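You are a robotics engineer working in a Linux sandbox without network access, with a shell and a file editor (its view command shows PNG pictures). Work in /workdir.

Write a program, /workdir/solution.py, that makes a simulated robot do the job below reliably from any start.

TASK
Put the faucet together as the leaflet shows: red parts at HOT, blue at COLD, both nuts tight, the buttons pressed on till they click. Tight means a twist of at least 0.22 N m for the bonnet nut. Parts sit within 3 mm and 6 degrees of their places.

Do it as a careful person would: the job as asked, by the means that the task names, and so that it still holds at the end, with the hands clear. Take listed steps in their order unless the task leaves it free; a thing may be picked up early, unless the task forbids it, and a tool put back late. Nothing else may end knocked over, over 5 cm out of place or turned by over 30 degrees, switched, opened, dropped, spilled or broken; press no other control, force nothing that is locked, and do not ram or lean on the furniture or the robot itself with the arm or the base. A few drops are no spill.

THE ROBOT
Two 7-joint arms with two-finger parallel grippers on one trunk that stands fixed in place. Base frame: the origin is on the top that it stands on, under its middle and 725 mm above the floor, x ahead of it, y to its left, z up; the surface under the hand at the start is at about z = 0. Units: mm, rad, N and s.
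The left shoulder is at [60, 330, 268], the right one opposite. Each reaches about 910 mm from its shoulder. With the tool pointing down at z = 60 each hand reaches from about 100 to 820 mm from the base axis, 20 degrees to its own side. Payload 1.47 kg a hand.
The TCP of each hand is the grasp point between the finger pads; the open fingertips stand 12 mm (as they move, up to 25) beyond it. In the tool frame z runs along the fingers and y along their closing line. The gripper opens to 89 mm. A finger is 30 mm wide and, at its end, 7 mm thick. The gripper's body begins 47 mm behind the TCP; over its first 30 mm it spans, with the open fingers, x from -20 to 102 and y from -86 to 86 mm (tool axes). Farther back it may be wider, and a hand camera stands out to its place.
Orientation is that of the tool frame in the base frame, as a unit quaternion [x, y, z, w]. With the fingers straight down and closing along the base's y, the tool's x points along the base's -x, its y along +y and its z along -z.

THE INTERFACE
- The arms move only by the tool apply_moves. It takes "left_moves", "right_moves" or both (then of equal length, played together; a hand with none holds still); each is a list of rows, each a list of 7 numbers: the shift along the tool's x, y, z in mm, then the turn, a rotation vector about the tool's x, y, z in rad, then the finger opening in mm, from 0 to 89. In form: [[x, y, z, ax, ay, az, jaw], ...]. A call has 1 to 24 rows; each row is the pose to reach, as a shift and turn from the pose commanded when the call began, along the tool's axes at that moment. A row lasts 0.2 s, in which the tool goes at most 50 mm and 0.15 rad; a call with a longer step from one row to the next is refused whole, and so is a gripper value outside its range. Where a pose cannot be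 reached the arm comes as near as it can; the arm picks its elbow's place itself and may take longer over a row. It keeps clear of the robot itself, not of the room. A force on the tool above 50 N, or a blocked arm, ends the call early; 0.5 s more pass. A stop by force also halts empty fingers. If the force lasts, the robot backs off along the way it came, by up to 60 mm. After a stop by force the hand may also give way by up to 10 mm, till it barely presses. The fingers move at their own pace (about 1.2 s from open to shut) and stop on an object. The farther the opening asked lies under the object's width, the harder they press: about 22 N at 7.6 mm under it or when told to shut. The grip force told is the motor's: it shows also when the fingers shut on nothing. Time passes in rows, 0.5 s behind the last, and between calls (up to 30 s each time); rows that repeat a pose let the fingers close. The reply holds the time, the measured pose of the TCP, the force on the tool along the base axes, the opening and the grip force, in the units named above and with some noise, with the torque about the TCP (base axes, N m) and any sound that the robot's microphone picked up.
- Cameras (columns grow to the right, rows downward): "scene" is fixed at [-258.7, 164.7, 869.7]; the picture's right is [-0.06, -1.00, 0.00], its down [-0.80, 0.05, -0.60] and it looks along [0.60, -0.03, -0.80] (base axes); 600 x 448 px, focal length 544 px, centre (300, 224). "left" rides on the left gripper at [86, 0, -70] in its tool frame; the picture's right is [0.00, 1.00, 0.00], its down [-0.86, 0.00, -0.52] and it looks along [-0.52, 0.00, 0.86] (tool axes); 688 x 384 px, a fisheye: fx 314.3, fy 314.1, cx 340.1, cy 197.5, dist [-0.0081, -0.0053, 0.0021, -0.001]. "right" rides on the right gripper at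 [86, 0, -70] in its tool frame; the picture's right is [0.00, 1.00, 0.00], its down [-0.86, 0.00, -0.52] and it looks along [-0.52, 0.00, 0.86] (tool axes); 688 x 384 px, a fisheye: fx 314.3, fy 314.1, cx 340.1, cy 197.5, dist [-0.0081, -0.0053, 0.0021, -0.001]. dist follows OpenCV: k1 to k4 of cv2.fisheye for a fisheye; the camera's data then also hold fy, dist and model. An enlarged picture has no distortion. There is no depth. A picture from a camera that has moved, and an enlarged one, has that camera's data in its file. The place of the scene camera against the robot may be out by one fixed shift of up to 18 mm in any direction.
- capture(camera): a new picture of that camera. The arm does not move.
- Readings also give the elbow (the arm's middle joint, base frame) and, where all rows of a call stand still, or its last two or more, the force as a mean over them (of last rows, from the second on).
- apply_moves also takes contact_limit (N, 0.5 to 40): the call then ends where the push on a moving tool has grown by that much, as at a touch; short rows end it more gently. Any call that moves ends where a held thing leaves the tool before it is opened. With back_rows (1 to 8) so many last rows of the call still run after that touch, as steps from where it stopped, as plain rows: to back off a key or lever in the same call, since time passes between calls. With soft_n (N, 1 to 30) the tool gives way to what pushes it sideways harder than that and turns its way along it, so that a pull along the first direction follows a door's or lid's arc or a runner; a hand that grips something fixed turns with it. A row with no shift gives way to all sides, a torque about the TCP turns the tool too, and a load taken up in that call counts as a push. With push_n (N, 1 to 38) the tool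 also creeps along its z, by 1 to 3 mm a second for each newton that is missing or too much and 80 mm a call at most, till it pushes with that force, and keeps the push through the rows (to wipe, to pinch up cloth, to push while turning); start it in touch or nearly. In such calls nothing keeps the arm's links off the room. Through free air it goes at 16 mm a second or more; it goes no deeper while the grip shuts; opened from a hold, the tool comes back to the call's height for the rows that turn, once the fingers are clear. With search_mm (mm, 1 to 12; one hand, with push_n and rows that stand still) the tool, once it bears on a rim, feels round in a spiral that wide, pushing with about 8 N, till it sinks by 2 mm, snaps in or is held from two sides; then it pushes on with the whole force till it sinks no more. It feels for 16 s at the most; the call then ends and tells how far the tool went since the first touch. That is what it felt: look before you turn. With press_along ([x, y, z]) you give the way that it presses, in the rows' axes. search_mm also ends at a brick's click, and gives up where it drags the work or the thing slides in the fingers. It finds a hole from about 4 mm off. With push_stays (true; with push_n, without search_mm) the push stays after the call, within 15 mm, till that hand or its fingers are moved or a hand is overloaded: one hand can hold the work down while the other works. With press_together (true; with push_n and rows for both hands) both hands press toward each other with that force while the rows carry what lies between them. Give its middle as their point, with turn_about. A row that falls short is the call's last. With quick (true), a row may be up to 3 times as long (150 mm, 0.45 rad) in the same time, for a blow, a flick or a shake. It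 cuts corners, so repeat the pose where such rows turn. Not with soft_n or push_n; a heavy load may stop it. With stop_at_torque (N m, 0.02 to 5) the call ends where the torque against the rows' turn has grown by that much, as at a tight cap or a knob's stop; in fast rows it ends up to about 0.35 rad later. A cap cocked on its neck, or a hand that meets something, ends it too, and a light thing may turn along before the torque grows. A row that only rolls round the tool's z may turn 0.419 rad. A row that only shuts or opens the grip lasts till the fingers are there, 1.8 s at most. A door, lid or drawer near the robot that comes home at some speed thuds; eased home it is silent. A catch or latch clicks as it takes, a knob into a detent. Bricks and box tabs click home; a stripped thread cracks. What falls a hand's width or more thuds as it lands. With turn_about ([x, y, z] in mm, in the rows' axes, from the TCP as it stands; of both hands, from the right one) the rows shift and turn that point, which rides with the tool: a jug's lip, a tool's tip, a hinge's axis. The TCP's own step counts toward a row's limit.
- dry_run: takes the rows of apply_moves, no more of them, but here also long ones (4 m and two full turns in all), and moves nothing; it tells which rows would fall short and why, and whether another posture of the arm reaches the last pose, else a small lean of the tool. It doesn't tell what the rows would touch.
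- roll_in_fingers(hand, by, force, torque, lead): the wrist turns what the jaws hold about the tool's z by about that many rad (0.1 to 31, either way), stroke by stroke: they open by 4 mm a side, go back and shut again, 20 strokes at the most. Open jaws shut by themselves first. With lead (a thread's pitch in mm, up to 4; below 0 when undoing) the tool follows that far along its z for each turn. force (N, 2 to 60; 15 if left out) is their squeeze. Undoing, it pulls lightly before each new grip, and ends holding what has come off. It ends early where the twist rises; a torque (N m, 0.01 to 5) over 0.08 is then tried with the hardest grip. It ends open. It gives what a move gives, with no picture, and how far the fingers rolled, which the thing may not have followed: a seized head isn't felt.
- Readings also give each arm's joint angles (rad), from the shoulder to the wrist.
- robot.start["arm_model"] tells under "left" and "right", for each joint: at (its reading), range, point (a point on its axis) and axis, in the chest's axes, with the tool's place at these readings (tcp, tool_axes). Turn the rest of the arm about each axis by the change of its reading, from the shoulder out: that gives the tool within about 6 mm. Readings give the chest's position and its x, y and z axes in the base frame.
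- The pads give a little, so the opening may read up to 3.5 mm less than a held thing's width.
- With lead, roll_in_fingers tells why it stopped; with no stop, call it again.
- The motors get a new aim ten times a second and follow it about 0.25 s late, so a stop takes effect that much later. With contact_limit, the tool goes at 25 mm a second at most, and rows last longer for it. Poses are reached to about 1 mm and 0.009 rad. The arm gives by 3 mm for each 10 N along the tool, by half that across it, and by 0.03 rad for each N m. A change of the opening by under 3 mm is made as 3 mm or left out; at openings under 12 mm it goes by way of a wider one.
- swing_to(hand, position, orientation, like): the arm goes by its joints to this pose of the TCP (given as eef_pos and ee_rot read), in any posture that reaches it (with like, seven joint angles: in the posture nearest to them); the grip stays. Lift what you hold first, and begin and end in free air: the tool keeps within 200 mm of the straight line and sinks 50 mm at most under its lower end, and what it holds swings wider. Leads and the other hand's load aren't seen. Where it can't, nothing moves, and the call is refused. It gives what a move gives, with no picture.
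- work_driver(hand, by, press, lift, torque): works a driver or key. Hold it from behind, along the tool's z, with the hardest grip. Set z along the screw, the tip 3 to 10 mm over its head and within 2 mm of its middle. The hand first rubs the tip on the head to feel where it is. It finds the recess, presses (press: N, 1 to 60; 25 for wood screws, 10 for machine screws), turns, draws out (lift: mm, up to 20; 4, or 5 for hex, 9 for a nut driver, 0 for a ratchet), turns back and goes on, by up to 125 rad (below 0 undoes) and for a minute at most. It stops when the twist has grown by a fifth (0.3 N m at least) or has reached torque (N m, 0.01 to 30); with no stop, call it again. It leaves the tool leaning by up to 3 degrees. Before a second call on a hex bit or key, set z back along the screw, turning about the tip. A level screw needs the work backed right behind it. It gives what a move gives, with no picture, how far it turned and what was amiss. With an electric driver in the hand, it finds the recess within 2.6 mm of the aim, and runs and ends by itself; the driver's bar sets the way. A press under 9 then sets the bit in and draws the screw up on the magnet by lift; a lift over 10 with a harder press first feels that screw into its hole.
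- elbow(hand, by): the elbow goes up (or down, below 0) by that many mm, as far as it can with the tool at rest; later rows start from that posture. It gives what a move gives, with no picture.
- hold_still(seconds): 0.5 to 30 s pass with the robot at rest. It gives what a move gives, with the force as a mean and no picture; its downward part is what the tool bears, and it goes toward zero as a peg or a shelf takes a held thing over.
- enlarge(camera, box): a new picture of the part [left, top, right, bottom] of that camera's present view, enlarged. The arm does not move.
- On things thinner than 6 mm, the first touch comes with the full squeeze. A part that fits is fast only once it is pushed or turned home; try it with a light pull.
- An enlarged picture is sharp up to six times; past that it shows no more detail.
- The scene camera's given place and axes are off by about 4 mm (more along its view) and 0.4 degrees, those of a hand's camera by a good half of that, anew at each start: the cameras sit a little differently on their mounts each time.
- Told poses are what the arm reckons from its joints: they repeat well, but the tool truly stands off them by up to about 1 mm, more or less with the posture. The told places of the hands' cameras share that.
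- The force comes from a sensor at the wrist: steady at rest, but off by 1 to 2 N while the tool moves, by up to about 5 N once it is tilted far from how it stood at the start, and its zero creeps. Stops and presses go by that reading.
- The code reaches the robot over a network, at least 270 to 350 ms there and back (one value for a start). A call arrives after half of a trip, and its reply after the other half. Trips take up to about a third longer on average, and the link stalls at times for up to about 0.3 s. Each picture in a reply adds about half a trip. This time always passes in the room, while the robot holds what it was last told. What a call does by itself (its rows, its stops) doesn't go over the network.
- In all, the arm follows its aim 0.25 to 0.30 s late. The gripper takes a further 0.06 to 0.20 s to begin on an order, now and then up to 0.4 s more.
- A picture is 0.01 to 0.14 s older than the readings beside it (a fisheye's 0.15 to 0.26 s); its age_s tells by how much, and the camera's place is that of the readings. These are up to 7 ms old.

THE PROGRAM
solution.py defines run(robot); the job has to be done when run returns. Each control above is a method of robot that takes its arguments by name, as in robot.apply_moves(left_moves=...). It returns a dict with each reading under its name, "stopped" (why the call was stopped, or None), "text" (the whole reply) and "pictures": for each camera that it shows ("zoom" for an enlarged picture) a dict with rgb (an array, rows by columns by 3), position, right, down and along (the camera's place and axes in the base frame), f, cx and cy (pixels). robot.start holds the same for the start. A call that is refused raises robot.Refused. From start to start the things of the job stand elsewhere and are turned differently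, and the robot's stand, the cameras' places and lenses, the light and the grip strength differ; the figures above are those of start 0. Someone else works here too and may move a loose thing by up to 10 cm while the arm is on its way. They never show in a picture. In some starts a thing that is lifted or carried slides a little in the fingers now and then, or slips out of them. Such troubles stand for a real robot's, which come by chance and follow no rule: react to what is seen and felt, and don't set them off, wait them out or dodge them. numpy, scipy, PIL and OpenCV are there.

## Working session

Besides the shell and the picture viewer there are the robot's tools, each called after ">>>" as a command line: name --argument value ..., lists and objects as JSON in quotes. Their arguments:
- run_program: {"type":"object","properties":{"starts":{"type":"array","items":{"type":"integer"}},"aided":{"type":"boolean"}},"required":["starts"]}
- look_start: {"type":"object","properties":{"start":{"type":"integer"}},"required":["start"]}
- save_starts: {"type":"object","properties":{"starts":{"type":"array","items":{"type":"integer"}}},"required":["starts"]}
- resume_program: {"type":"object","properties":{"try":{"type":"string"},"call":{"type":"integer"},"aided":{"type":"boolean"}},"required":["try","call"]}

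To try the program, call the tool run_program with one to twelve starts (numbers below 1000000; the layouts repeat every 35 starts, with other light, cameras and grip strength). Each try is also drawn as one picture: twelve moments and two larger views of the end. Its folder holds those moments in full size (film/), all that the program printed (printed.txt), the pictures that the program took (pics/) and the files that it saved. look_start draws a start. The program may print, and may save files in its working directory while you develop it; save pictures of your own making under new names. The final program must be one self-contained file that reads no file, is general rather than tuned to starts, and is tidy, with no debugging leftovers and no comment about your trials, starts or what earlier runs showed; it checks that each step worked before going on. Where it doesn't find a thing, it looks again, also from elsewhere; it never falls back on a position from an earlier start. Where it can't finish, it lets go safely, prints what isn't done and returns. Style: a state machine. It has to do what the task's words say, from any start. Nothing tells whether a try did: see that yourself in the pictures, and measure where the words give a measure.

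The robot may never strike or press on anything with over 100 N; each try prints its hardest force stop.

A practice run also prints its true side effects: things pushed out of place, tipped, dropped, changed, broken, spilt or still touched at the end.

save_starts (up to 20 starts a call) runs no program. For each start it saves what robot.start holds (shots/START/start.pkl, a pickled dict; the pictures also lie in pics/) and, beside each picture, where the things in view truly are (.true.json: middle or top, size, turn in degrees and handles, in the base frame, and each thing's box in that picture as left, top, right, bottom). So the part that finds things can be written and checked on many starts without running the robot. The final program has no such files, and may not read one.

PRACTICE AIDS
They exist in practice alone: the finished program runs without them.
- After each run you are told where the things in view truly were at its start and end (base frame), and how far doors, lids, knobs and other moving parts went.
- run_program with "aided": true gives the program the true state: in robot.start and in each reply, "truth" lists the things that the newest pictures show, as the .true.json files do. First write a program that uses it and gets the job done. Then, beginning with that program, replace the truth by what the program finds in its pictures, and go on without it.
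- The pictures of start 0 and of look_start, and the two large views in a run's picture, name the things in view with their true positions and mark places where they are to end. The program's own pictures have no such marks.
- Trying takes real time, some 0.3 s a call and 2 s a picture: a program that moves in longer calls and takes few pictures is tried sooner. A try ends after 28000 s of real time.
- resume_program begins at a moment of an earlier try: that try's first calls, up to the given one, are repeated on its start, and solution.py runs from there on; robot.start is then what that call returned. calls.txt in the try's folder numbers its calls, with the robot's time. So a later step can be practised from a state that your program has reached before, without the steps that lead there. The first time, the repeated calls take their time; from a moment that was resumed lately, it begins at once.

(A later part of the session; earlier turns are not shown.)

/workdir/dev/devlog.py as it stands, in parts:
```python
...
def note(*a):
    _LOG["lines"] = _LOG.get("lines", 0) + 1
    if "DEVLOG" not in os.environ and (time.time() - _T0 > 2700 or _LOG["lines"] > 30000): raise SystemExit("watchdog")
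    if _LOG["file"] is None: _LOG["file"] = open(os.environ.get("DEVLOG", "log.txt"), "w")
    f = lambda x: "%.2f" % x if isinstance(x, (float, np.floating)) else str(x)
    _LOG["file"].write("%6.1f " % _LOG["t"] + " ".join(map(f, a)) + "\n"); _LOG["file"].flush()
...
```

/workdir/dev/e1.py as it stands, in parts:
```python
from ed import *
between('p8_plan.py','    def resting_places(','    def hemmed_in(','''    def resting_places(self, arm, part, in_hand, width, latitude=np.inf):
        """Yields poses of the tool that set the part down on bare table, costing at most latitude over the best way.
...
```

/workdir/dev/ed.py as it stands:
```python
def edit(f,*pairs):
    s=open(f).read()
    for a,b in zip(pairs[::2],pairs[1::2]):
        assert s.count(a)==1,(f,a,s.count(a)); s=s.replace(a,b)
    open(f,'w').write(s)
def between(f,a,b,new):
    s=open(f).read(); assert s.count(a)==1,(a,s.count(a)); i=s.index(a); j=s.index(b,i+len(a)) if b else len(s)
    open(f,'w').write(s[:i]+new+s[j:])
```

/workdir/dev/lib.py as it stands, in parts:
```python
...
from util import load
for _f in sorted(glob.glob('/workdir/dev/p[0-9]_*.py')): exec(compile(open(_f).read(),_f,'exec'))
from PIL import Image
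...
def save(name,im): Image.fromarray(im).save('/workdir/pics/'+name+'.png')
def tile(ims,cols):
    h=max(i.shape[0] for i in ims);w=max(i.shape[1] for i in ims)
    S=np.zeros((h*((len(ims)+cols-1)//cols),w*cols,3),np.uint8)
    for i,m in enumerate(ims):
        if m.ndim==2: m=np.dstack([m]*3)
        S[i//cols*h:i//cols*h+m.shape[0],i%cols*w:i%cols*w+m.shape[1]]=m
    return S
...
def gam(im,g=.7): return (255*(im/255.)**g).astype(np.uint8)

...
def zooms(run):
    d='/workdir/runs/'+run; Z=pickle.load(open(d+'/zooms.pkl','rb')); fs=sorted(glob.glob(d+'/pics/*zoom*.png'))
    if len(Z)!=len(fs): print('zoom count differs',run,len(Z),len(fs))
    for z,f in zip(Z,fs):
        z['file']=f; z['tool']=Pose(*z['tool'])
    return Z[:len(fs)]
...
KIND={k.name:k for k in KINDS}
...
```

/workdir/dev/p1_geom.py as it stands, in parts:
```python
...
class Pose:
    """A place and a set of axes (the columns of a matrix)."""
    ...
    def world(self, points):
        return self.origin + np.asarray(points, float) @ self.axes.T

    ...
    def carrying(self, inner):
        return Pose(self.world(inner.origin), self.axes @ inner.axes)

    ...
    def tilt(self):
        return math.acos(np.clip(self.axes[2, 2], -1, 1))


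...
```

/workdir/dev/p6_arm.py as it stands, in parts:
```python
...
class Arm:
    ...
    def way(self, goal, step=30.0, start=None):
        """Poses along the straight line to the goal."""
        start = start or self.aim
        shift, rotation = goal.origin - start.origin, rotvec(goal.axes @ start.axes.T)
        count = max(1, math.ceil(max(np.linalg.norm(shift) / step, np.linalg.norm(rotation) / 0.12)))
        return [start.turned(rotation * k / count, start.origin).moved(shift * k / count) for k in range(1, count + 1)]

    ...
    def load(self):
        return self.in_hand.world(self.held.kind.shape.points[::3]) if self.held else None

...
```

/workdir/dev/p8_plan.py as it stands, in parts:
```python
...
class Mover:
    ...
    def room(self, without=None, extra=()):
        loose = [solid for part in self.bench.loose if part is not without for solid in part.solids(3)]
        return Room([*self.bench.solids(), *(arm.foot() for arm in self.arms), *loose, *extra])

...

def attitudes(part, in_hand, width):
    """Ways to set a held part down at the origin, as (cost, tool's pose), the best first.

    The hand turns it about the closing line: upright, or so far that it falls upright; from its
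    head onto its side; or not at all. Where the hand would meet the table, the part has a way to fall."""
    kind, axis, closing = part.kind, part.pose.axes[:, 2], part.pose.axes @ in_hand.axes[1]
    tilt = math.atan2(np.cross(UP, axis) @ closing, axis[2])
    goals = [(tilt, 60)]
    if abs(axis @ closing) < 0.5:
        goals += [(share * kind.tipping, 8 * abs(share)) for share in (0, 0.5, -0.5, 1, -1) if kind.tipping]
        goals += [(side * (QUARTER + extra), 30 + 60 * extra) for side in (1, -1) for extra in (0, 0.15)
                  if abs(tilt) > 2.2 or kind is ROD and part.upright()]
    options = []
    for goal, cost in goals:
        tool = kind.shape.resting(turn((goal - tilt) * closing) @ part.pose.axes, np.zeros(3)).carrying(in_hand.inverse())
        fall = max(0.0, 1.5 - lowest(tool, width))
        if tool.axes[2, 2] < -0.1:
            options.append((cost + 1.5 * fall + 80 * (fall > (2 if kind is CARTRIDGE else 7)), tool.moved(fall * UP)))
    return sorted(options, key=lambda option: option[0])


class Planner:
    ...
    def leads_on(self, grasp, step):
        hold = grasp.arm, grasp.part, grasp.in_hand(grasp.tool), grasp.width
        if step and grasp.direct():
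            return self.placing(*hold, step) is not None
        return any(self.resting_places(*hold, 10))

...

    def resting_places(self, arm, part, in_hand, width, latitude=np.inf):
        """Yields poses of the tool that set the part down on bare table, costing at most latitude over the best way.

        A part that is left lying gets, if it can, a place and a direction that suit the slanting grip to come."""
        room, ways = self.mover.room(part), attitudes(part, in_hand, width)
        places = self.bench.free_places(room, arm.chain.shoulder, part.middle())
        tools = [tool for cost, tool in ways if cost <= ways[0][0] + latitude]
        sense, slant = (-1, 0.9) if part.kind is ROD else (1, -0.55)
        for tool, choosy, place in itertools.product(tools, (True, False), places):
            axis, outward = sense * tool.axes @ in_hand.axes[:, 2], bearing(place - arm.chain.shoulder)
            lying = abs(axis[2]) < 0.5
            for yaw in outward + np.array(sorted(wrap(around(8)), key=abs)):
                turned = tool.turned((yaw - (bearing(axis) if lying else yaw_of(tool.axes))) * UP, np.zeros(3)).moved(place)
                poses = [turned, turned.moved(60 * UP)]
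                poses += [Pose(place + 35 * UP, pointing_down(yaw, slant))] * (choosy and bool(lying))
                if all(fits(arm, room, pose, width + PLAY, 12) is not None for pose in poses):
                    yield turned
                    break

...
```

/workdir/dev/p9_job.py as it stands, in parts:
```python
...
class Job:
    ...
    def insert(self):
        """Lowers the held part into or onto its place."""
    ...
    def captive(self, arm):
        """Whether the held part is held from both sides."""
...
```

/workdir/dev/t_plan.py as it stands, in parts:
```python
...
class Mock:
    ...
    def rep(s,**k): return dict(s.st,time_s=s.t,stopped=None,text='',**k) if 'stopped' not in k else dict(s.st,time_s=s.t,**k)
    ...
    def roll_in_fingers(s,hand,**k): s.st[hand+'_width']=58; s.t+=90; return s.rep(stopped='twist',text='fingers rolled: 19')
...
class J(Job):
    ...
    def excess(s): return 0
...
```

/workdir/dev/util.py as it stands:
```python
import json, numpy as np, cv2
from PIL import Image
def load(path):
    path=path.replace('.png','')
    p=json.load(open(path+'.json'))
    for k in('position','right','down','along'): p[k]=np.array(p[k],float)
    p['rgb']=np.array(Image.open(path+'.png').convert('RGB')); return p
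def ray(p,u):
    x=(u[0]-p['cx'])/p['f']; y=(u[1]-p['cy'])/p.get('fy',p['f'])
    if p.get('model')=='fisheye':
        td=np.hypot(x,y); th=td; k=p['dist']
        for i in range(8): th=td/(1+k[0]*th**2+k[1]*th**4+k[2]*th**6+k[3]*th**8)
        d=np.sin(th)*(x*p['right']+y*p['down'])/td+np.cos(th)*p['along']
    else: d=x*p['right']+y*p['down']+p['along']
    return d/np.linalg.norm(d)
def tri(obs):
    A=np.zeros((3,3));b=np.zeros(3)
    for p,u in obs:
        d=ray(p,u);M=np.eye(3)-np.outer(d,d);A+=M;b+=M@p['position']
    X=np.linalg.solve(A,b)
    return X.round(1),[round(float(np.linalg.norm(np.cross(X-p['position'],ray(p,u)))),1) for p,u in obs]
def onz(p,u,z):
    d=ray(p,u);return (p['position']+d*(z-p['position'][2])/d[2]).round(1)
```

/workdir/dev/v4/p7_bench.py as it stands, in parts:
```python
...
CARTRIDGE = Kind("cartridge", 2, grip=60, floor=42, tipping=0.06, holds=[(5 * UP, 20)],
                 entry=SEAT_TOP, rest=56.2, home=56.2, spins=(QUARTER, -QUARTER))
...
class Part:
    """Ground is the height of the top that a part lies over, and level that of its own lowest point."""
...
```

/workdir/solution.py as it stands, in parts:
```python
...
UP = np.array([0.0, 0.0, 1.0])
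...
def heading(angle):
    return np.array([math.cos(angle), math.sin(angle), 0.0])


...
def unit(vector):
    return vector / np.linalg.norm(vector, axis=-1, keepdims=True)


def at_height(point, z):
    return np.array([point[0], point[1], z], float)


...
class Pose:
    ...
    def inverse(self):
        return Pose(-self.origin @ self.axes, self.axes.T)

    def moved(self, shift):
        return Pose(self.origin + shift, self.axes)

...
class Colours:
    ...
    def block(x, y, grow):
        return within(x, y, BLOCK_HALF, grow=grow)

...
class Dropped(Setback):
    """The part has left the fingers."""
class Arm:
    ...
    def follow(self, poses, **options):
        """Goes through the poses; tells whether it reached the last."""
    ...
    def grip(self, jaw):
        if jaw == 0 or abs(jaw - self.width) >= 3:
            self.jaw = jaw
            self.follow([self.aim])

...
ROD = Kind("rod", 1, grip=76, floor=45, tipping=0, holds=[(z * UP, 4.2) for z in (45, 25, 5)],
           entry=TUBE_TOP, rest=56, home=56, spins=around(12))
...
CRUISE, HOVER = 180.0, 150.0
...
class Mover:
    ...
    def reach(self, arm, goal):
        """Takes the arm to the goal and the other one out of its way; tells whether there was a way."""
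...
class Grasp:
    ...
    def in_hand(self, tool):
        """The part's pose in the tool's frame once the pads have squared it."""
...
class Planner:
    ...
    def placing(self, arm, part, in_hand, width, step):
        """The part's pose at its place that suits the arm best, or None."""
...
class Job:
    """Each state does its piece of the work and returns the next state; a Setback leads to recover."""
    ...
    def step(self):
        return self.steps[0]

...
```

```bash
cd /workdir/runs; awk '/STATE pick blue button/{f=1} /STATE check blue button/{if(f)exit} f' 015_start12/log.txt | sed 's/\["\(right\|left\) joints.*//' | grep -E "SETBACK|grasp|locate|TRUTH|contact_limit|swing|stopped" | cut -c1-190 | head -70; cd ../dev; cat > /tmp/a.py <<'E'
import sys; sys.path.insert(0,'/workdir/dev')
from lib import *
ims=[]
Z={z['n']:z for z in zooms('015_start12')}
for n in range(51,72):
    im=cv2.resize(gam(load(Z[n]['file'])['rgb']),(240,240)); cv2.putText(im,str(n),(3,15),0,.5,(255,255,0)); ims.append(im)
save('a',tile(ims,6))
E
python3 /tmp/a.py
```

```text
 570.0 swing right [ 319.81 -480.2   420.  ] [-30.   0.]
 572.6 swing left [717.61 192.38  93.08] [-16.   0.]
 574.7 locate blue button [[718.  192.8   6.2] tilt 0 yaw 0.0 sup 1.00 fill 0.88 alone 1.00]
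 574.7 move left [717.99 192.78  27.08] 29.79 {'contact_limit': 6}
 583.5 swing left [450.66  29.76 176.8 ] [75.43  0.34]
 586.1    -> [571.2  62.6 159.3] yaw 38.2 w 0.00 f [0.0, -0.7, -0.4] Tz -0.01 q3 -0.01 stopped (left hand): the held thing left the tool; the commanded pose is now the measured one ['heard: 
 586.1 SETBACK the blue button left the fingers
 586.1 swing left [574.64  82.88 235.39] [-25.54  31.2 ]
 590.7 locate blue cartridge [[927.3 342.8  15.4] tilt 84 yaw -60.9 sup 0.27 fill 0.05 alone 0.33]
 590.7 locate blue button [[904.9 356.8   6.1] tilt 0 yaw 0.0 sup 0.45 fill 0.37 alone 0.57]
 590.7 locate blue cartridge [[617.1  84.9  34.5] tilt 0 yaw 83.2 sup 0.38 fill -0.45 alone 1.00]
 590.7 locate blue button [[619.4  88.1   6.1] tilt 180 yaw 180.0 sup 1.00 fill 0.90 alone 1.00]
 590.7 grasp ('left', 'blue button', array([624.86,  84.95,  29.71]), array([-30., -15.]), 0, 68.4, 0.8, 129)
 598.0 swing left [632.32  80.65  95.14] [-30.  15.]
 600.5 locate blue button [[616.5  89.2   6.2] tilt 0 yaw 0.0 sup 1.00 fill 0.90 alone 1.00]
 600.5 move left [621.96  86.06  29.71] 29.75 {'contact_limit': 6}
 609.5 TRUTH expected [625.3   83.02  70.95] yaw 149.9 [('blue index button', [626.0, 84.0, 71.0], -69.0, 180)]
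 609.5 swing left [604.41 118.94  90.12] [-21.23  15.12]
 612.0 move left [604.41 118.94  29.12] 0 {'contact_limit': 3}
 619.2 grasp ('left', 'blue button', array([605.95, 118.03,  29.71]), array([-21.18, -15.  ]), 0, 67.2, 0.9, 129)
 619.2 swing left [613.98 114.92  95.14] [-21.18  15.  ]
 621.5 locate blue button [[597.9 120.4   6.2] tilt 0 yaw 0.0 sup 1.00 fill 0.90 alone 1.00]
 621.5 move left [603.75 118.16  29.71] 29.80 {'contact_limit': 6}
 630.1 TRUTH expected [606.97 115.73  71.11] yaw 158.8 [('blue index button', [607.0, 116.0, 71.0], -60.0, 180)]
 630.1 swing left [604.03 119.07  89.85] [-21.23  15.11]
 632.3 move left [604.03 119.07  28.85] 0 {'contact_limit': 3}
 639.5 grasp ('left', 'blue button', array([606.02, 117.66,  29.71]), array([-21.18, -15.  ]), 0, 67.1, 0.9, 129)
 639.5 swing left [614.05 114.55  95.14] [-21.18  15.  ]
 642.0 locate blue button [[598.1 120.5   6.2] tilt 0 yaw 0.0 sup 1.00 fill 0.89 alone 1.00]
 642.0 move left [603.99 118.19  29.71] 29.80 {'contact_limit': 6}
 650.8 TRUTH expected [607.18 115.74  71.38] yaw 158.8 [('blue index button', [607.0, 117.0, 71.0], -59.0, 180)]
 650.8 swing left [604.62 119.15  90.18] [-21.23  15.11]
 653.1 move left [604.62 119.15  29.18] 0 {'contact_limit': 3}
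 660.3 grasp ('left', 'blue button', array([605.97, 117.61,  29.71]), array([-21.29, -15.  ]), 0, 67.0, 0.9, 129)
 660.3 swing left [614.   114.48  95.14] [-21.29  15.  ]
 662.7 locate blue button [[598.2 120.9   6.2] tilt 0 yaw 0.0 sup 0.99 fill 0.89 alone 1.00]
 662.7 move left [604.07 118.63  29.71] 29.80 {'contact_limit': 6}
 671.4 TRUTH expected [606.7  116.2   70.69] yaw 158.8 [('blue index button', [608.0, 117.0, 72.0], -59.0, 180)]
 671.4 swing left [604.9  118.79  90.28] [-21.23  15.11]
 673.7 move left [604.9  118.79  29.28] 0 {'contact_limit': 3}
 678.1    -> [605.2 118.7  29.8] yaw -21.2 w 18.80 f [1.4, 0.5, 0.1] Tz 0.02 q3 0.03 stopped in row 10 (left hand): the force on the tool changed by as much as was asked; the commanded pose 
 681.0 grasp ('left', 'blue button', array([606.19, 117.63,  29.71]), array([-21.16, -15.  ]), 0, 67.2, 0.9, 129)
 681.0 swing left [614.23 114.52  95.14] [-21.16  15.  ]
 683.4 locate blue button [[601.6 119.5   6.2] tilt 180 yaw 158.8 sup 1.00 fill 0.87 alone 1.00]
 683.4 move left [607.5  117.24  29.71] 29.80 {'contact_limit': 6}
 692.2 TRUTH expected [609.53 115.5   72.14] yaw 158.8 [('blue index button', [609.0, 117.0, 72.0], -56.0, 180)]
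 692.2 swing left [672.24  99.83 175.35] [71.29 66.3 ]
 697.7 swing left [672.24  99.83  85.35] [71.29 66.3 ]
 699.7 move left [672.24  99.83  24.35] 0 {'contact_limit': 3}
 707.5 grasp ('left', 'blue button', array([683.4 , 130.14,  27.85]), array([71.35,  0.  ]), 11, 74.6, 7.0, 86)
 707.5 swing left [672.1 100.1 240. ] [71.38 66.23]
 709.8 swing left [683.4  130.14  93.85] [71.35  0.  ]
 712.8 locate blue button [[679.7 116.1   9.7] tilt 99 yaw -110.2 sup 1.00 fill 0.87 alone 1.00]
 712.8 move left [683.35 126.32  27.85] 29.80 {'contact_limit': 6}
 721.4 TRUTH expected [680.84 116.51  75.95] yaw -108.9 [('blue index button', [680.0, 116.0, 75.0], -20.0, 90)]
 721.4 swing left [683.1 126.2 184.1] [70.62  0.11]
 723.7 swing left [633.57  48.76  86.31] [65.05 67.3 ]
 726.7 move left [633.57  48.76  25.31] 0 {'contact_limit': 3}
 734.9 grasp ('left', 'blue button', array([639.6 ,  59.95,  27.08]), array([-24.91,   0.  ]), 0, 78.1, 4.0, 2)
 734.9 swing left [632.9  48.5 240. ] [65.06 67.35]
 737.2 swing left [639.6   59.95  93.08] [-24.91   0.  ]
 740.5 locate blue button [[638.6  58.3   6.2] tilt 0 yaw 65.1 sup 1.00 fill 0.89 alone 1.00]
 740.5 move left [638.63  58.31  27.08] 29.80 {'contact_limit': 6}
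 750.2 swing left [450.75  29.93 222.2 ] [61.46  0.11]
 753.2 swing left [450.75  29.93 177.2 ] [61.46  0.11]
 754.4 TRUTH expected [450.74  27.82 155.34] yaw -89.9 [('blue cartridge', [451.0, 29.0, 91.0], -1.0, 0), ('cross handle', [451.0, 29.0, 108.0], 90.0, 0), ('bonnet nut', [451.0, 30.0, 79.0],
 757.5 move left [451.34  31.52 143.  ] 0 {'contact_limit': 4}
 761.2    -> [451.6  30.7 149.9] yaw 61.3 w 18.80 f [0.6, -0.5, -0.7] Tz -0.01 q3 -0.02 stopped in row 14 (left hand): the force on the tool changed by as much as was asked; the commanded po
 763.2    -> [451.4  30.1 146.9] yaw 61.3 w 18.80 f [1.0, -0.1, -0.5] Tz -0.01 q3 -0.01 stopped in row 3 (left hand): it sank and bears again, or is held from two sides; the commanded pose i
 763.2 move left [451.4  30.1 146.9] 0 {'contact_limit': 6}
```

View /workdir/pics/a.png

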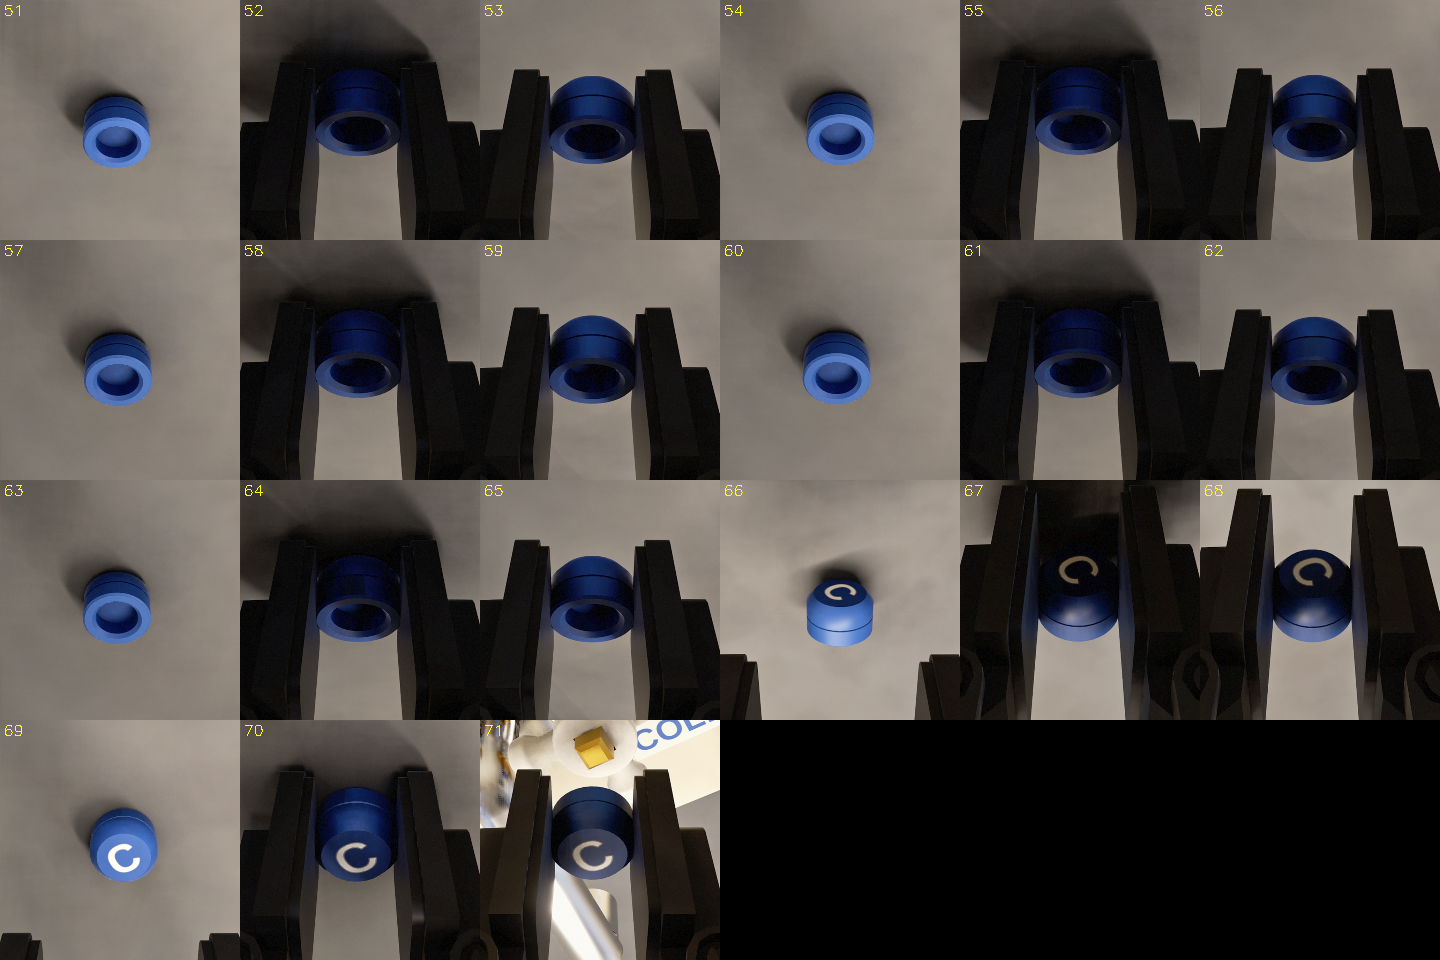

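```bash
cd /workdir/runs; grep -h " letter " 015_*/log.txt 014_*/log.txt /tmp/l0.txt /tmp/l1.txt | awk '{print $3, $4}' | sort | uniq -c | awk '{printf "%s:%s(%s) ",substr($2,1,1),$3,$1}'; echo; grep " letter " 015_start12/log.txt | tail -9
```

```text
b:0.12(1) b:0.15(1) b:0.16(2) b:0.18(1) b:0.32(1) b:0.37(1) b:0.58(1) b:0.72(2) b:0.77(2) b:0.80(4) b:0.87(2) b:0.88(3) b:0.89(3) b:0.90(5) b:0.91(12) b:0.92(12) b:0.93(8) b:0.94(15) b:0.95(3) r:0.85(2) r:0.86(2) r:0.87(6) r:0.88(2) r:0.89(12) r:0.90(10) r:0.91(33) r:0.92(7) 
 536.2 letter red 0.92 73.00
 574.7 letter blue 0.93 179.00
 590.7 letter blue 0.37 346.00
 600.5 letter blue 0.18 146.00
 621.5 letter blue 0.16 156.00
 642.0 letter blue 0.15 156.00
 662.7 letter blue 0.16 156.00
 683.4 letter blue 0.12 50.00
 740.5 letter blue 0.94 184.00
```

```bash
cd /workdir/dev; cat > /tmp/a.py <<'E'
import sys; sys.path.insert(0,'/workdir/dev')
from lib import *
Z={z['n']:z for z in zooms('015_start12')}
for n in (53,56,59,62,65,68):
    z=Z[n]; name,paint,o,a=z['held']; ih=Pose(o,a); p=Part(KIND[name],paint,z['tool'].carrying(ih))
    print(n,ih.world(p.kind.shape.middle),[(round(c,1),round(180-math.degrees(t.tilt())),round(t.carrying(ih).world(p.kind.shape.points)[:,2].min(),1)) for c,t in attitudes(p,ih,z['width'])])
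E
python3 /tmp/a.py; cat p5_room.py | sed -n 60,103p
```

```text
53 [ 2.14  0.88 24.3 ] [(60.0, 15, np.float64(0.0)), (np.float64(130.7), 66, np.float64(7.8)), (np.float64(145.7), 75, np.float64(23.8))]
56 [ 2.25  0.74 23.94] [(60.0, 15, np.float64(0.0)), (np.float64(131.1), 66, np.float64(8.0)), (np.float64(145.7), 75, np.float64(23.8))]
59 [ 1.78  0.87 24.39] [(60.0, 15, np.float64(0.0)), (np.float64(130.2), 66, np.float64(7.4)), (np.float64(144.9), 75, np.float64(23.3))]
62 [ 1.88  0.74 24.58] [(60.0, 15, np.float64(0.0)), (np.float64(130.2), 66, np.float64(7.4)), (np.float64(144.9), 75, np.float64(23.3))]
65 [ 0.29  0.88 23.55] [(np.float64(48.6), 66, np.float64(6.4)), (np.float64(61.0), 15, np.float64(0.7)), (np.float64(143.1), 75, np.float64(22.0))]
68 [-9.69  1.05 18.14] [(8.0, 67, np.float64(-0.0)), (60.0, 0, np.float64(-0.0)), (np.float64(128.9), 83, np.float64(29.9))]
    solids = [Solid(faucet, (0, 0), (27, 81), 53), column(faucet.world([ROD_BEHIND, 0, 0]), 7.5, TUBE_TOP + 1)]
    solids += [Solid(faucet, (middle, 0), (half, 4), top, 6.5, bottom) for middle, half, top, bottom in (
        (4, 4, 97, 0), (23, 3, 106, 70), (48, 11, 115, 84), (86, 16, 124, 85))]
    for side in (1, -1):
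        seat = faucet.world([0, side * SEAT_OFFSET, 0])
        solids += [column(seat, 21, 70), column(seat, 16, SEAT_TOP + 1)]
    return solids


def lattice(low, high, step):
    """Points on the faces of a box."""
    points = np.stack(np.meshgrid(*[np.linspace(a, b, math.ceil((b - a) / step) + 1) for a, b in zip(low, high)]), -1)
    points = points.reshape(-1, 3)
    return points[np.any((points == low) | (points == high), axis=1)]


HAND_BODY = np.vstack([
    lattice((-20, -52, -100), (27, 52, -47), 18), lattice((-34, -55, -160), (34, 55, -100), 34),
    lattice((-54, -22, -122), (-29, 22, -82), 22), lattice((45, -24, -115), (109, 24, -50), 17),
    lathe((48, -160), (48, -210), (48, -260), sides=10)])
LINK_RADIUS = 58.0


def tip_depth(width):
    """How far the fingertips stand beyond the TCP."""
    return float(np.interp(width, (0, 8, 20, 38, 60, 89), (24.3, 24.9, 25.1, 24.2, 20.9, 12.3)))


def finger_pieces(width):
    """Both fingers as convex pieces in the tool's frame."""
    inner, tip = width / 2, tip_depth(width)
    knuckle = np.array([0.0, np.interp(width, (20, 46, 89), (61, 72, 86)), -np.interp(width, (20, 46, 89), (47, 54, 72))])
    pivot = np.array([0.0, inner + 22, tip - 42])
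    link = np.vstack([np.linspace(pivot, knuckle, 5) + [x, 0, 0] for x in (-10, 10)] + [cuboid((-10, inner + 7, -47), (10, 30 + inner, -47))])
    pieces = [lattice((-15, inner, tip - 50), (15, inner + 7, tip), 10),
              lattice((-10, inner + 7, tip - 45), (10, inner + 15, tip - 9), 12), link]
    return pieces + [piece * [1, -1, 1] for piece in pieces]


@functools.lru_cache(maxsize=64)
def hand_points(width):
    return np.vstack(finger_pieces(width) + [HAND_BODY])
```

```bash
cd /workdir/dev; python3 - <<'E'
from ed import *
edit('p8_plan.py','def attitudes(part, in_hand, width):','def attitudes(part, in_hand, width, leeway=1.0):',
'''Where the hand would meet the table, the part has a way to fall."""''','''Where the hand would meet the table, the part has a way to fall;
    leeway is a factor on how far it may."""''',
'''80 * (fall > (2 if kind is CARTRIDGE else 7))''','''80 * (fall > limit)''',
'''    options = []
    for goal, cost in goals:''','''    options, limit = [], leeway * (2 if kind is CARTRIDGE else 7)
    for goal, cost in goals:''',
'return any(self.resting_places(*hold, 10))','return any(self.resting_places(*hold, choosy=True))',
'''    def resting_places(self, arm, part, in_hand, width, latitude=np.inf):
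        """Yields poses of the tool that set the part down on bare table, costing at most latitude over the best way.
''','''    def resting_places(self, arm, part, in_hand, width, choosy=False):
        """Yields poses of the tool that set the part down on bare table; if choosy, only in the best ways.
''',
'''        room, ways = self.mover.room(part), attitudes(part, in_hand, width)
''','''        room, ways = self.mover.room(part), attitudes(part, in_hand, width, 1.0 if choosy else 1.7)
''',
'if cost <= ways[0][0] + latitude]','if cost <= ways[0][0] + 10 or not choosy]',
'for tool, choosy, place in itertools','for tool, ahead, place in itertools',
'* (choosy and bool(lying))','* (ahead and bool(lying))')
E
cat x_drop.py | head -60; cat build.py; sed -n 1,45p t_plan.py
```

```text
def run(robot):
    job = Job(robot); job.survey()
    for _ in range(3):
        try: job.sight_seats(); break
        except Setback as e: note("SETBACK", e)
    bench = job.bench; rng = np.random.default_rng(int(abs(bench.block.origin[0]) * 7 + abs(bench.block.origin[1])))
    rec = dict(faucet=(bench.faucet.origin, bench.faucet.yaw), block=(bench.block.origin, bench.block.yaw), leaflet=(bench.leaflet.origin, bench.leaflet.yaw), drops=[])
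    parts = list(bench.loose); rng.shuffle(parts)
    def things():
        T = robot.capture(camera="scene").get("truth", [])
        return T
    for part in parts:
        try:
            step = Step(part.kind, int(rng.choice([1, -1])) * (part.kind is not ROD), "HOT"); step.paint = part.paint
            job.steps.insert(0, step)
            job.grasp = job.planner.best_grasp([part], step, job.arm, 1.5)
            if job.grasp is None: continue
            job.pick(); arm = job.arm
            f = rng.choice([rng.uniform(0, 1), rng.uniform(.6, 1), 1.0], p=[.4, .4, .2])
            seat = step.place(arm.faucet, 0); here = arm.tool.origin
            goal = Pose(at_height(here + f * (at_height(seat, here[2]) - here), max(here[2], 188 + 15 + (60 if part.kind in (CARTRIDGE, ROD) else 0))), arm.aim.axes)
            for k in range(8):
                g = goal.turned(k * math.pi / 4 * UP, goal.origin)
                if fits(arm, job.mover.room(), g, 60, 10): break
            else: g = arm.aim
            job.mover.travel(arm, g)
            arm.held = None; arm.jaw = min(89., arm.width + 12)
            d = unit(at_height(seat - here, 0) + 1e-3) * (rng.uniform(0, 35) if f < 1 else 0)
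            arm.follow([g.moved(d * k) for k in (-1, -1, -.5, .5, 1.5)] if f < 1 else [g])
            note("DROPPED", part, g.origin, f)
            robot.hold_still(seconds=2)
            job.mover.rise(arm, 260)
            at = at_height(g.origin, 0)
            for a, tool in itertools.islice(job.mover.vantages(at, arm), 1):
                job.mover.travel(a, tool); a.grip(89)
                r = robot.capture(camera=a.name); T = r.get("truth", [])
                key = {"cartridge": "cartridge", "nut": "nut", "handle": "handle", "button": "button", "rod": "rod"}[part.kind.name]
                known = [p.middle() for p in bench.loose] + [np.array(d["centre"]) for d in rec["drops"] if d["centre"] is not None]
                mine = [t for t in T + things() if key in t["name"] and (part.paint or "") in t["name"] and all(np.linalg.norm(t["centre"] - p) > 8 for p in known)]
                t = min(mine, key=lambda t: apart(t["centre"], at)) if mine else None
                note("LANDED", part, t and (t["centre"], t["tilt"], t["yaw"], bench.faucet.local(t["centre"]), apart(t["centre"], at)))
                entry = dict(kind=part.kind.name, paint=part.paint, centre=t and t["centre"], truth=t, all=T, at=at, wide=r["pictures"][a.name], arm=a.name, tool=(a.tool.origin, a.tool.axes), err=a.mount_error, zoom=None)
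                if t:
                    a.enlarge(np.array(t["centre"], float), 90 if part.kind is ROD else 62); entry["zoom"] = _LOG["n"]
                rec["drops"].append(entry); pickle.dump(rec, open("drops.pkl", "wb"))
        except (Setback, robot.Refused) as e:
            note("SETBACK", e)
            if job.arm and job.arm.held:
                with job.whatever_happens(): job.arm.let_go()
            with job.whatever_happens(): job.mover.rise(job.arm, 200)
    job.finish()
import glob,sys,re
src=''.join(open(f).read() for f in sorted(glob.glob('/workdir/dev/p[0-9]_*.py')))
if sys.argv[1:2]==['final']:
    src=''.join(l for l in src.splitlines(True) if not l.rstrip().endswith('#dev'))
    src=re.sub(r'\n{4,}','\n\n\n',src).rstrip()+'\n'
else:
    src+='\n\n'+open('/workdir/dev/devlog.py').read()
    for extra in sys.argv[2:]: src+='\n\n'+open(extra).read()
open('/workdir/solution.py','w').write(src); compile(src,'solution.py','exec'); print(len(src.splitlines()),'lines')
from lib import *
import time
class Refused(Exception): pass
class Mock:
    Refused=Refused
    def __init__(s,k):
        s.start=pickle.load(open(f'/workdir/shots/{k}/start.pkl','rb')); s.start.pop('truth',None); s.st={k:v for k,v in s.start.items() if k.startswith(('left_','right_'))}; s.t=0; s.swings=0; s.job=None; s.bad=[]
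    def rep(s,**k): return dict(s.st,time_s=s.t,stopped=None,text='',**k) if 'stopped' not in k else dict(s.st,time_s=s.t,**k)
    def put(s,h,p,R,q): s.st[h+'_eef_pos']=np.array(p); s.st[h+'_ee_rot']=Rotation.from_matrix(R).as_quat(); s.st[h+'_joint angles']=q
    def swing_to(s,hand,position,orientation,like):
        s.t+=1.2+1.0*np.abs(np.array(like)-s.st[hand+'_joint angles']).max(); s.swings+=1; s.put(hand,position,Rotation.from_quat(orientation).as_matrix(),np.array(like)); return s.rep()
    def apply_moves(s,left_moves=None,right_moves=None,**o):
        h='left' if left_moves else 'right'; rows=np.array(left_moves or right_moves); arm=s.job.arms[h=='right']
        d=np.diff(np.vstack([np.zeros(7),rows]),axis=0); assert np.linalg.norm(d[:,:3],axis=1).max()<=50 and np.linalg.norm(d[:,3:6],axis=1).max()<=.15 and len(rows)<=24
        g=arm.aim.carrying(Pose(rows[-1,:3],turn(rows[-1,3:6]))); stop=None
        if 'contact_limit' in o and arm.held and apart(g.carrying(arm.in_hand).origin,s.job.step.place(arm.faucet,0))<3 and len(rows)>5: g=g.moved(5*UP); stop='touch'
        q=arm.chain.posture(g.origin,g.axes,arm.joints)
        if q is None: s.bad.append(('unreach',g.origin)); q=arm.joints
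        s.put(h,g.origin,g.axes,q); s.t+=.8+.2*len(rows)
        j=rows[-1,6]; s.st[h+'_width']=j if j else s.job.grasp.width
        return s.rep(stopped=stop,text='')
    def roll_in_fingers(s,hand,**k): s.st[hand+'_width']=58; s.t+=90; return s.rep(stopped='twist',text='fingers rolled: 19')
NAMES={'cartridge':CARTRIDGE,'nut':NUT,'handle':HANDLE,'button':BUTTON,'rod':ROD}
class J(Job):
    def survey(s):
        looks=[Colours(v) for v in survey_views(s.k)]
        for arm in s.arms:
            axes=pointing_down(math.pi,LOOK_DOWN); st=Pose([330,arm.sign*170,540]-axes@arm.mount.origin,axes); arm.swing(st,arm.posture(st))
        F,hot=find_faucet(looks); Lf=find_leaflet(looks,F); B=find_block(looks,near(F.origin,600)&~near(F.world([25,0,0]),120))
        s.bench=Bench(F,Lf,B,looks); sides=((hot,'HOT'),(-hot,'COLD')); s.mover=Mover(s.robot,s.arms,s.bench); s.planner=Planner(s.mover)
        s.steps=[Step(kind,*side) for kind in KINDS[:-1] for side in sides]+[Step(ROD,0,'the middle')]; s.bench.note_rod()
        for t in truth(s.k):
            n=t['name'].split(); kind=NAMES.get(n[-1])
            if kind and kind is not ROD:
                ax=spin(math.radians(t['yaw'])) if not t['tilt'] else spin(math.radians(-55))@turn([0,math.radians(t['tilt']),0])
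                p=Part(kind,n[0] if n[0] in('red','blue') else None,kind.shape.resting(ax,at_height(t['centre'],0))); p.lettered=kind is BUTTON; s.bench.loose.append(p)
        return s.sight_seats
    def seats_by(s,arm):
        F=s.bench.faucet; out=bearing(F.origin-arm.chain.shoulder)
        for yaw,h in ((135,230),(45,190),(-45,230),(-135,190)):
            tool=Pose(F.world([0,0,h]),pointing_down(out+arm.sign*math.radians(yaw)))
            if fits(arm,s.mover.room(),tool,89,15) is None: print('   calib pose bad',arm.name,yaw)
            else: s.mover.travel(arm,tool)
        return np.zeros(6),F
    def sight_part(s,*a): pass
```

```bash
cd /workdir/dev; cat > x_inject.py <<'E'
DROPS = 2
_insert, _tighten, _line_up = Job.insert, Job.tighten, Job.line_up
def _rng(job):
    if not hasattr(job, "rng"):
        job.rng = np.random.default_rng(int(abs(job.bench.block.origin[0]) * 70 + abs(job.bench.block.origin[1]) * 10))
        job.drop_plan = set(job.rng.choice(9, DROPS, replace=False, p=np.array([1] * 8 + [2]) / 10).tolist())
        job.rod_miss = job.rng.uniform() < 0.4; job.nut_redo = job.rng.uniform() < 0.2
        note("INJECT", job.drop_plan, job.rod_miss, job.nut_redo)
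    return job.rng
def insert(self):
    rng = _rng(self); idx = 9 - len(self.steps); arm = self.arm
    if idx in self.drop_plan and self.attempts == 0:
        self.drop_plan.remove(idx)
        goal = self.planner.placing(arm, arm.held, arm.in_hand, arm.width, self.step)
        if goal is not None:
            hover = goal.carrying(arm.in_hand.inverse()).moved((HOVER - self.step.kind.rest) * UP)
            f = rng.uniform(0.05, 1); here = arm.aim.origin
            g = Pose(at_height(here + f * (hover.origin - here), hover.origin[2] + rng.uniform(0, 15)), hover.axes if f > .5 else arm.aim.axes)
            if self.mover.reach(arm, g):
                part = arm.held; arm.held = None; arm.jaw = min(89., arm.width + 12)
                d = unit(at_height(hover.origin - here, 0) + 1e-3) * rng.uniform(0, 25)
                arm.follow([g.moved(d * k) for k in (-1, -1, -.5, .5, 1.5)])
                arm.grip(0); note("INJECTED DROP", part, g.origin, f)
                raise Dropped("injected drop of the %s" % part)
    return _insert(self)
def line_up(self, arm):
    tool = _line_up(self, arm)
    if self.step.kind is ROD and self.rod_miss and self.attempts == 1:
        note("INJECTED MISS"); return tool.moved(10 * heading(arm.faucet.yaw + math.pi * 0.9))
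    return tool
def tighten(self):
    r = _tighten(self)
    if self.nut_redo: self.nut_redo = self.tight = False; note("INJECTED SLACK")
    return r
Job.insert, Job.line_up, Job.tighten = insert, line_up, tighten
E
sed -i 's/> 2700 or/> 4200 or/' devlog.py
python3 - <<'E'
from ed import *
edit('t_plan.py',"return s.rep(stopped='twist',text='fingers rolled: 19')","return dict(s.rep(stopped='twist',text='fingers rolled: 19'),**{'fingers rolled':19})\n    def hold_still(s,**k): return s.rep()")
E
sed -n 45,80p t_plan.py; grep -rn "rolled" /workdir/runs/008*/solution.py /workdir/runs/009*/solution.py | head -3 | cut -c1-250
```

```text
        return np.zeros(6),F
    def sight_part(s,*a): pass
    def sight_grip(s,*a): pass
    def inspect(s,arm): arm.held.pose=arm.tool.carrying(arm.in_hand)
    def excess(s): return 0
    def check(s):
        s.arm.held and s.arm.let_go(); s.mover.rise(s.arm,CRUISE+8); s.bench.placed.append(s.part); s.steps.pop(0); return s.choose
    def search(s): return s.finish
    def pick(s):
        g=s.grasp; s.out.append('%s%s%s(%.0f)'%(g.arm.name[0].upper(),g.part.kind.name[0],'' if g.direct() else ' p%.0f s%.0f'%(math.degrees(g.pitch),g.shift),g.gap)); return Job.pick(s)
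def go(k,edit=None):
    t=time.time(); r=Mock(k); j=J(r); j.k=k; j.out=[]; r.job=j; st=j.survey
    while st:
        try: st=st()
        except Setback as e: st=j.after(e)
        if edit and j.bench: edit(j); edit=None
    print(k,' '.join(j.out),'sim %.0f swings %d cpu %.0f'%(r.t,r.swings,time.time()-t),r.bad or '')
if __name__=='__main__':
    for k in map(int,sys.argv[1:]): go(k)
```

```bash
cd /workdir/dev; python3 - <<'E'
from ed import *
edit('t_plan.py',"    def excess(s): return 0\n","    def excess(s): return 0\n    def captive(s,arm): return True\n")
E
OMP_NUM_THREADS=1 timeout 300 python3 t_plan.py 0 7 12 | cut -c1-200
cat > /workdir/solution.py <<'E'
def run(robot):
    r = robot.roll_in_fingers(hand="right", by=0.3, force=20, lead=1.5)
    print({k: v for k, v in r.items() if not k.startswith(("left_", "right_", "chest", "text"))})
    r = robot.hold_still(seconds=0.5)
    print(list(r))
E
```

```text
The faucet is put together.
0 Rc(25) Lc p-20 s-11(16) Lc(92) Ln(44) Ln(16) Lh p8 s-11(8) Lh(84) Rh p30 s0(11) Rh(39) Lb(64) Lb(14) Lr(25) sim 511 swings 57 cpu 11 
The faucet is put together.
7 Rc(30) Rc(40) Rn(5) Ln(5) Lh(51) Rh(55) Lb(83) Lb(19) Lr(25) sim 453 swings 45 cpu 8 
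The faucet is put together.
12 Rc(35) Lc(5) Rn(70) Rn(82) Rh(24) Rh p30 s0(57) Rh(67) Rb(34) Lb(53) Lr(25) sim 453 swings 48 cpu 8 
```

>>> run_program --starts '[0]' --aided true

```text
start 0: the program ran to its end; ended at 5 s after 2 calls; force stops 0; side effects: none; picture: runs/016_start0/film.png
truly, at the start (base frame, mm): red cartridge middle [526.0, 109.0, 34.0], turned 118.0 degrees; cross handle middle [291.0, 161.0, 12.0], turned 167.0 degrees; blue cartridge middle [418.0, 335.0, 12.0], turned -148.0 degrees; cross handle middle [34.0, -120.0, 12.0], turned -73.0 degrees; pop-up rod middle [547.0, 250.0, 45.0], turned -124.0 degrees; bonnet nut middle [105.0, 95.0, 7.0], turned 137.0 degrees; red index button middle [163.0, -163.0, 6.0], turned 124.0 degrees; bonnet nut middle [166.0, -85.0, 7.0], turned -114.0 degrees; blue index button middle [181.0, -272.0, 6.0], turned 154.0 degrees; leaflet middle [588.0, -91.0, 133.0], turned -149.0 degrees; drilled block middle [523.0, 267.0, 20.0], turned -124.0 degrees
truly, at the end (base frame, mm): red cartridge middle [526.0, 109.0, 34.0], turned 118.0 degrees; cross handle middle [291.0, 161.0, 12.0], turned 167.0 degrees; blue cartridge middle [418.0, 335.0, 12.0], turned -148.0 degrees; cross handle middle [34.0, -120.0, 12.0], turned -73.0 degrees; pop-up rod middle [547.0, 250.0, 45.0], turned -124.0 degrees; bonnet nut middle [105.0, 95.0, 7.0], turned 137.0 degrees; red index button middle [163.0, -163.0, 6.0], turned 124.0 degrees; bonnet nut middle [166.0, -85.0, 7.0], turned -114.0 degrees; blue index button middle [181.0, -272.0, 6.0], turned 154.0 degrees; leaflet middle [588.0, -91.0, 133.0], turned -149.0 degrees; drilled block middle [523.0, 267.0, 20.0], turned -124.0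 degrees
{'stopped': 'the jaws are shut, and hold nothing', 'time_s': 3.8, 'fingers rolled': 0.0, 'strokes': 0, 'truth': [{'name': 'red cartridge', 'centre': [526.0, 109.0, 34.0], 'size': [28.0, 28.0, 69.0], 'yaw': 118.0, 'tilt': 0, 'foot_top_z': [0.0, 69.0]}, {'name': 'cross handle', 'centre': [291.0, 161.0, 12.0], 'size': [56.0, 56.0, 24.0], 'yaw': 167.0, 'tilt': 0, 'foot_top_z': [0.0, 24.0]}, {'name': 'blue cartridge', 'centre': [418.0, 335.0, 12.0], 'size': [28.0, 28.0, 69.0], 'yaw': -148.0, 'tilt': 102, 'foot_top_z': [-11.0, 35.0]}, {'name': 'cross handle', 'centre': [34.0, -120.0, 12.0], 'size': [56.0, 56.0, 24.0], 'yaw': -73.0, 'tilt': 0, 'foot_top_z': [0.0, 24.0]}, {'name': 'pop-up rod', 'centre': [547.0, 250.0, 45.0], 'size': [14.0, 14.0, 80.0], 'yaw': -124.0, 'tilt': 0, 'foot_top_z': [5.0, 85.0]}, {'name': 'bonnet nut', 'centre': [105.0, 95.0, 7.0], 'size': [38.0, 38.0, 14.0], 'yaw': 137.0, 'tilt': 0, 'foot_top_z': [0.0, 15.0]}, {'name': 'red index button', 'centre': [163.0, -163.0, 6.0], 'size': [19.0, 19.0, 12.0], 'yaw': 124.0, 'tilt': 0, 'foot_top_z': [0.0, 12.0]}, {'name': 'bonnet nut', 'centre': [166.0, -85.0, 7.0], 'size': [38.0, 38.0, 14.0], 'yaw': -114.0, 'tilt': 0, 'foot_top_z': [0.0, 15.0]}, {'name': 'blue index button', 'centre': [181.0, -272.0, 6.0], 'size': [19.0, 19.0, 12.0], 'yaw': 154.0, 'tilt': 0, 'foot_top_z': [0.0, 12.0]}, {'name': 'leaflet', 'centre': [588.0, -91.0, 133.0], 'size': [420.0, 193.0, 265.0], 'yaw': -149.0, 'tilt': 0, 'foot_top_z': [0.0, 265.0]}, {'name': 'drilled block', 'centre': [523.0, 267.0, 20.0], 'size': [140.0, 110.0, 40.0], 'yaw': -124.0, 'tilt': 0, 'foot_top_z': [0.0, 40.0]}], 'pictures': {}}
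['stopped', 'text', 'time_s', 'left_eef_pos', 'left_ee_rot', 'left_wrist_force', 'left_mean force', 'left_torque', 'left_width', 'left_finger_force', 'left_joint angles', 'left_elbow', 'right_eef_pos', 'right_ee_rot', 'right_wrist_force', 'right_mean force', 'right_torque', 'right_width', 'right_finger_force', 'right_joint angles', 'right_elbow', 'chest position', 'chest axes', 'truth', 'pictures']
```

```bash
cd /workdir/dev; python3 build.py dev x_inject.py
```

```text
2338 lines
```

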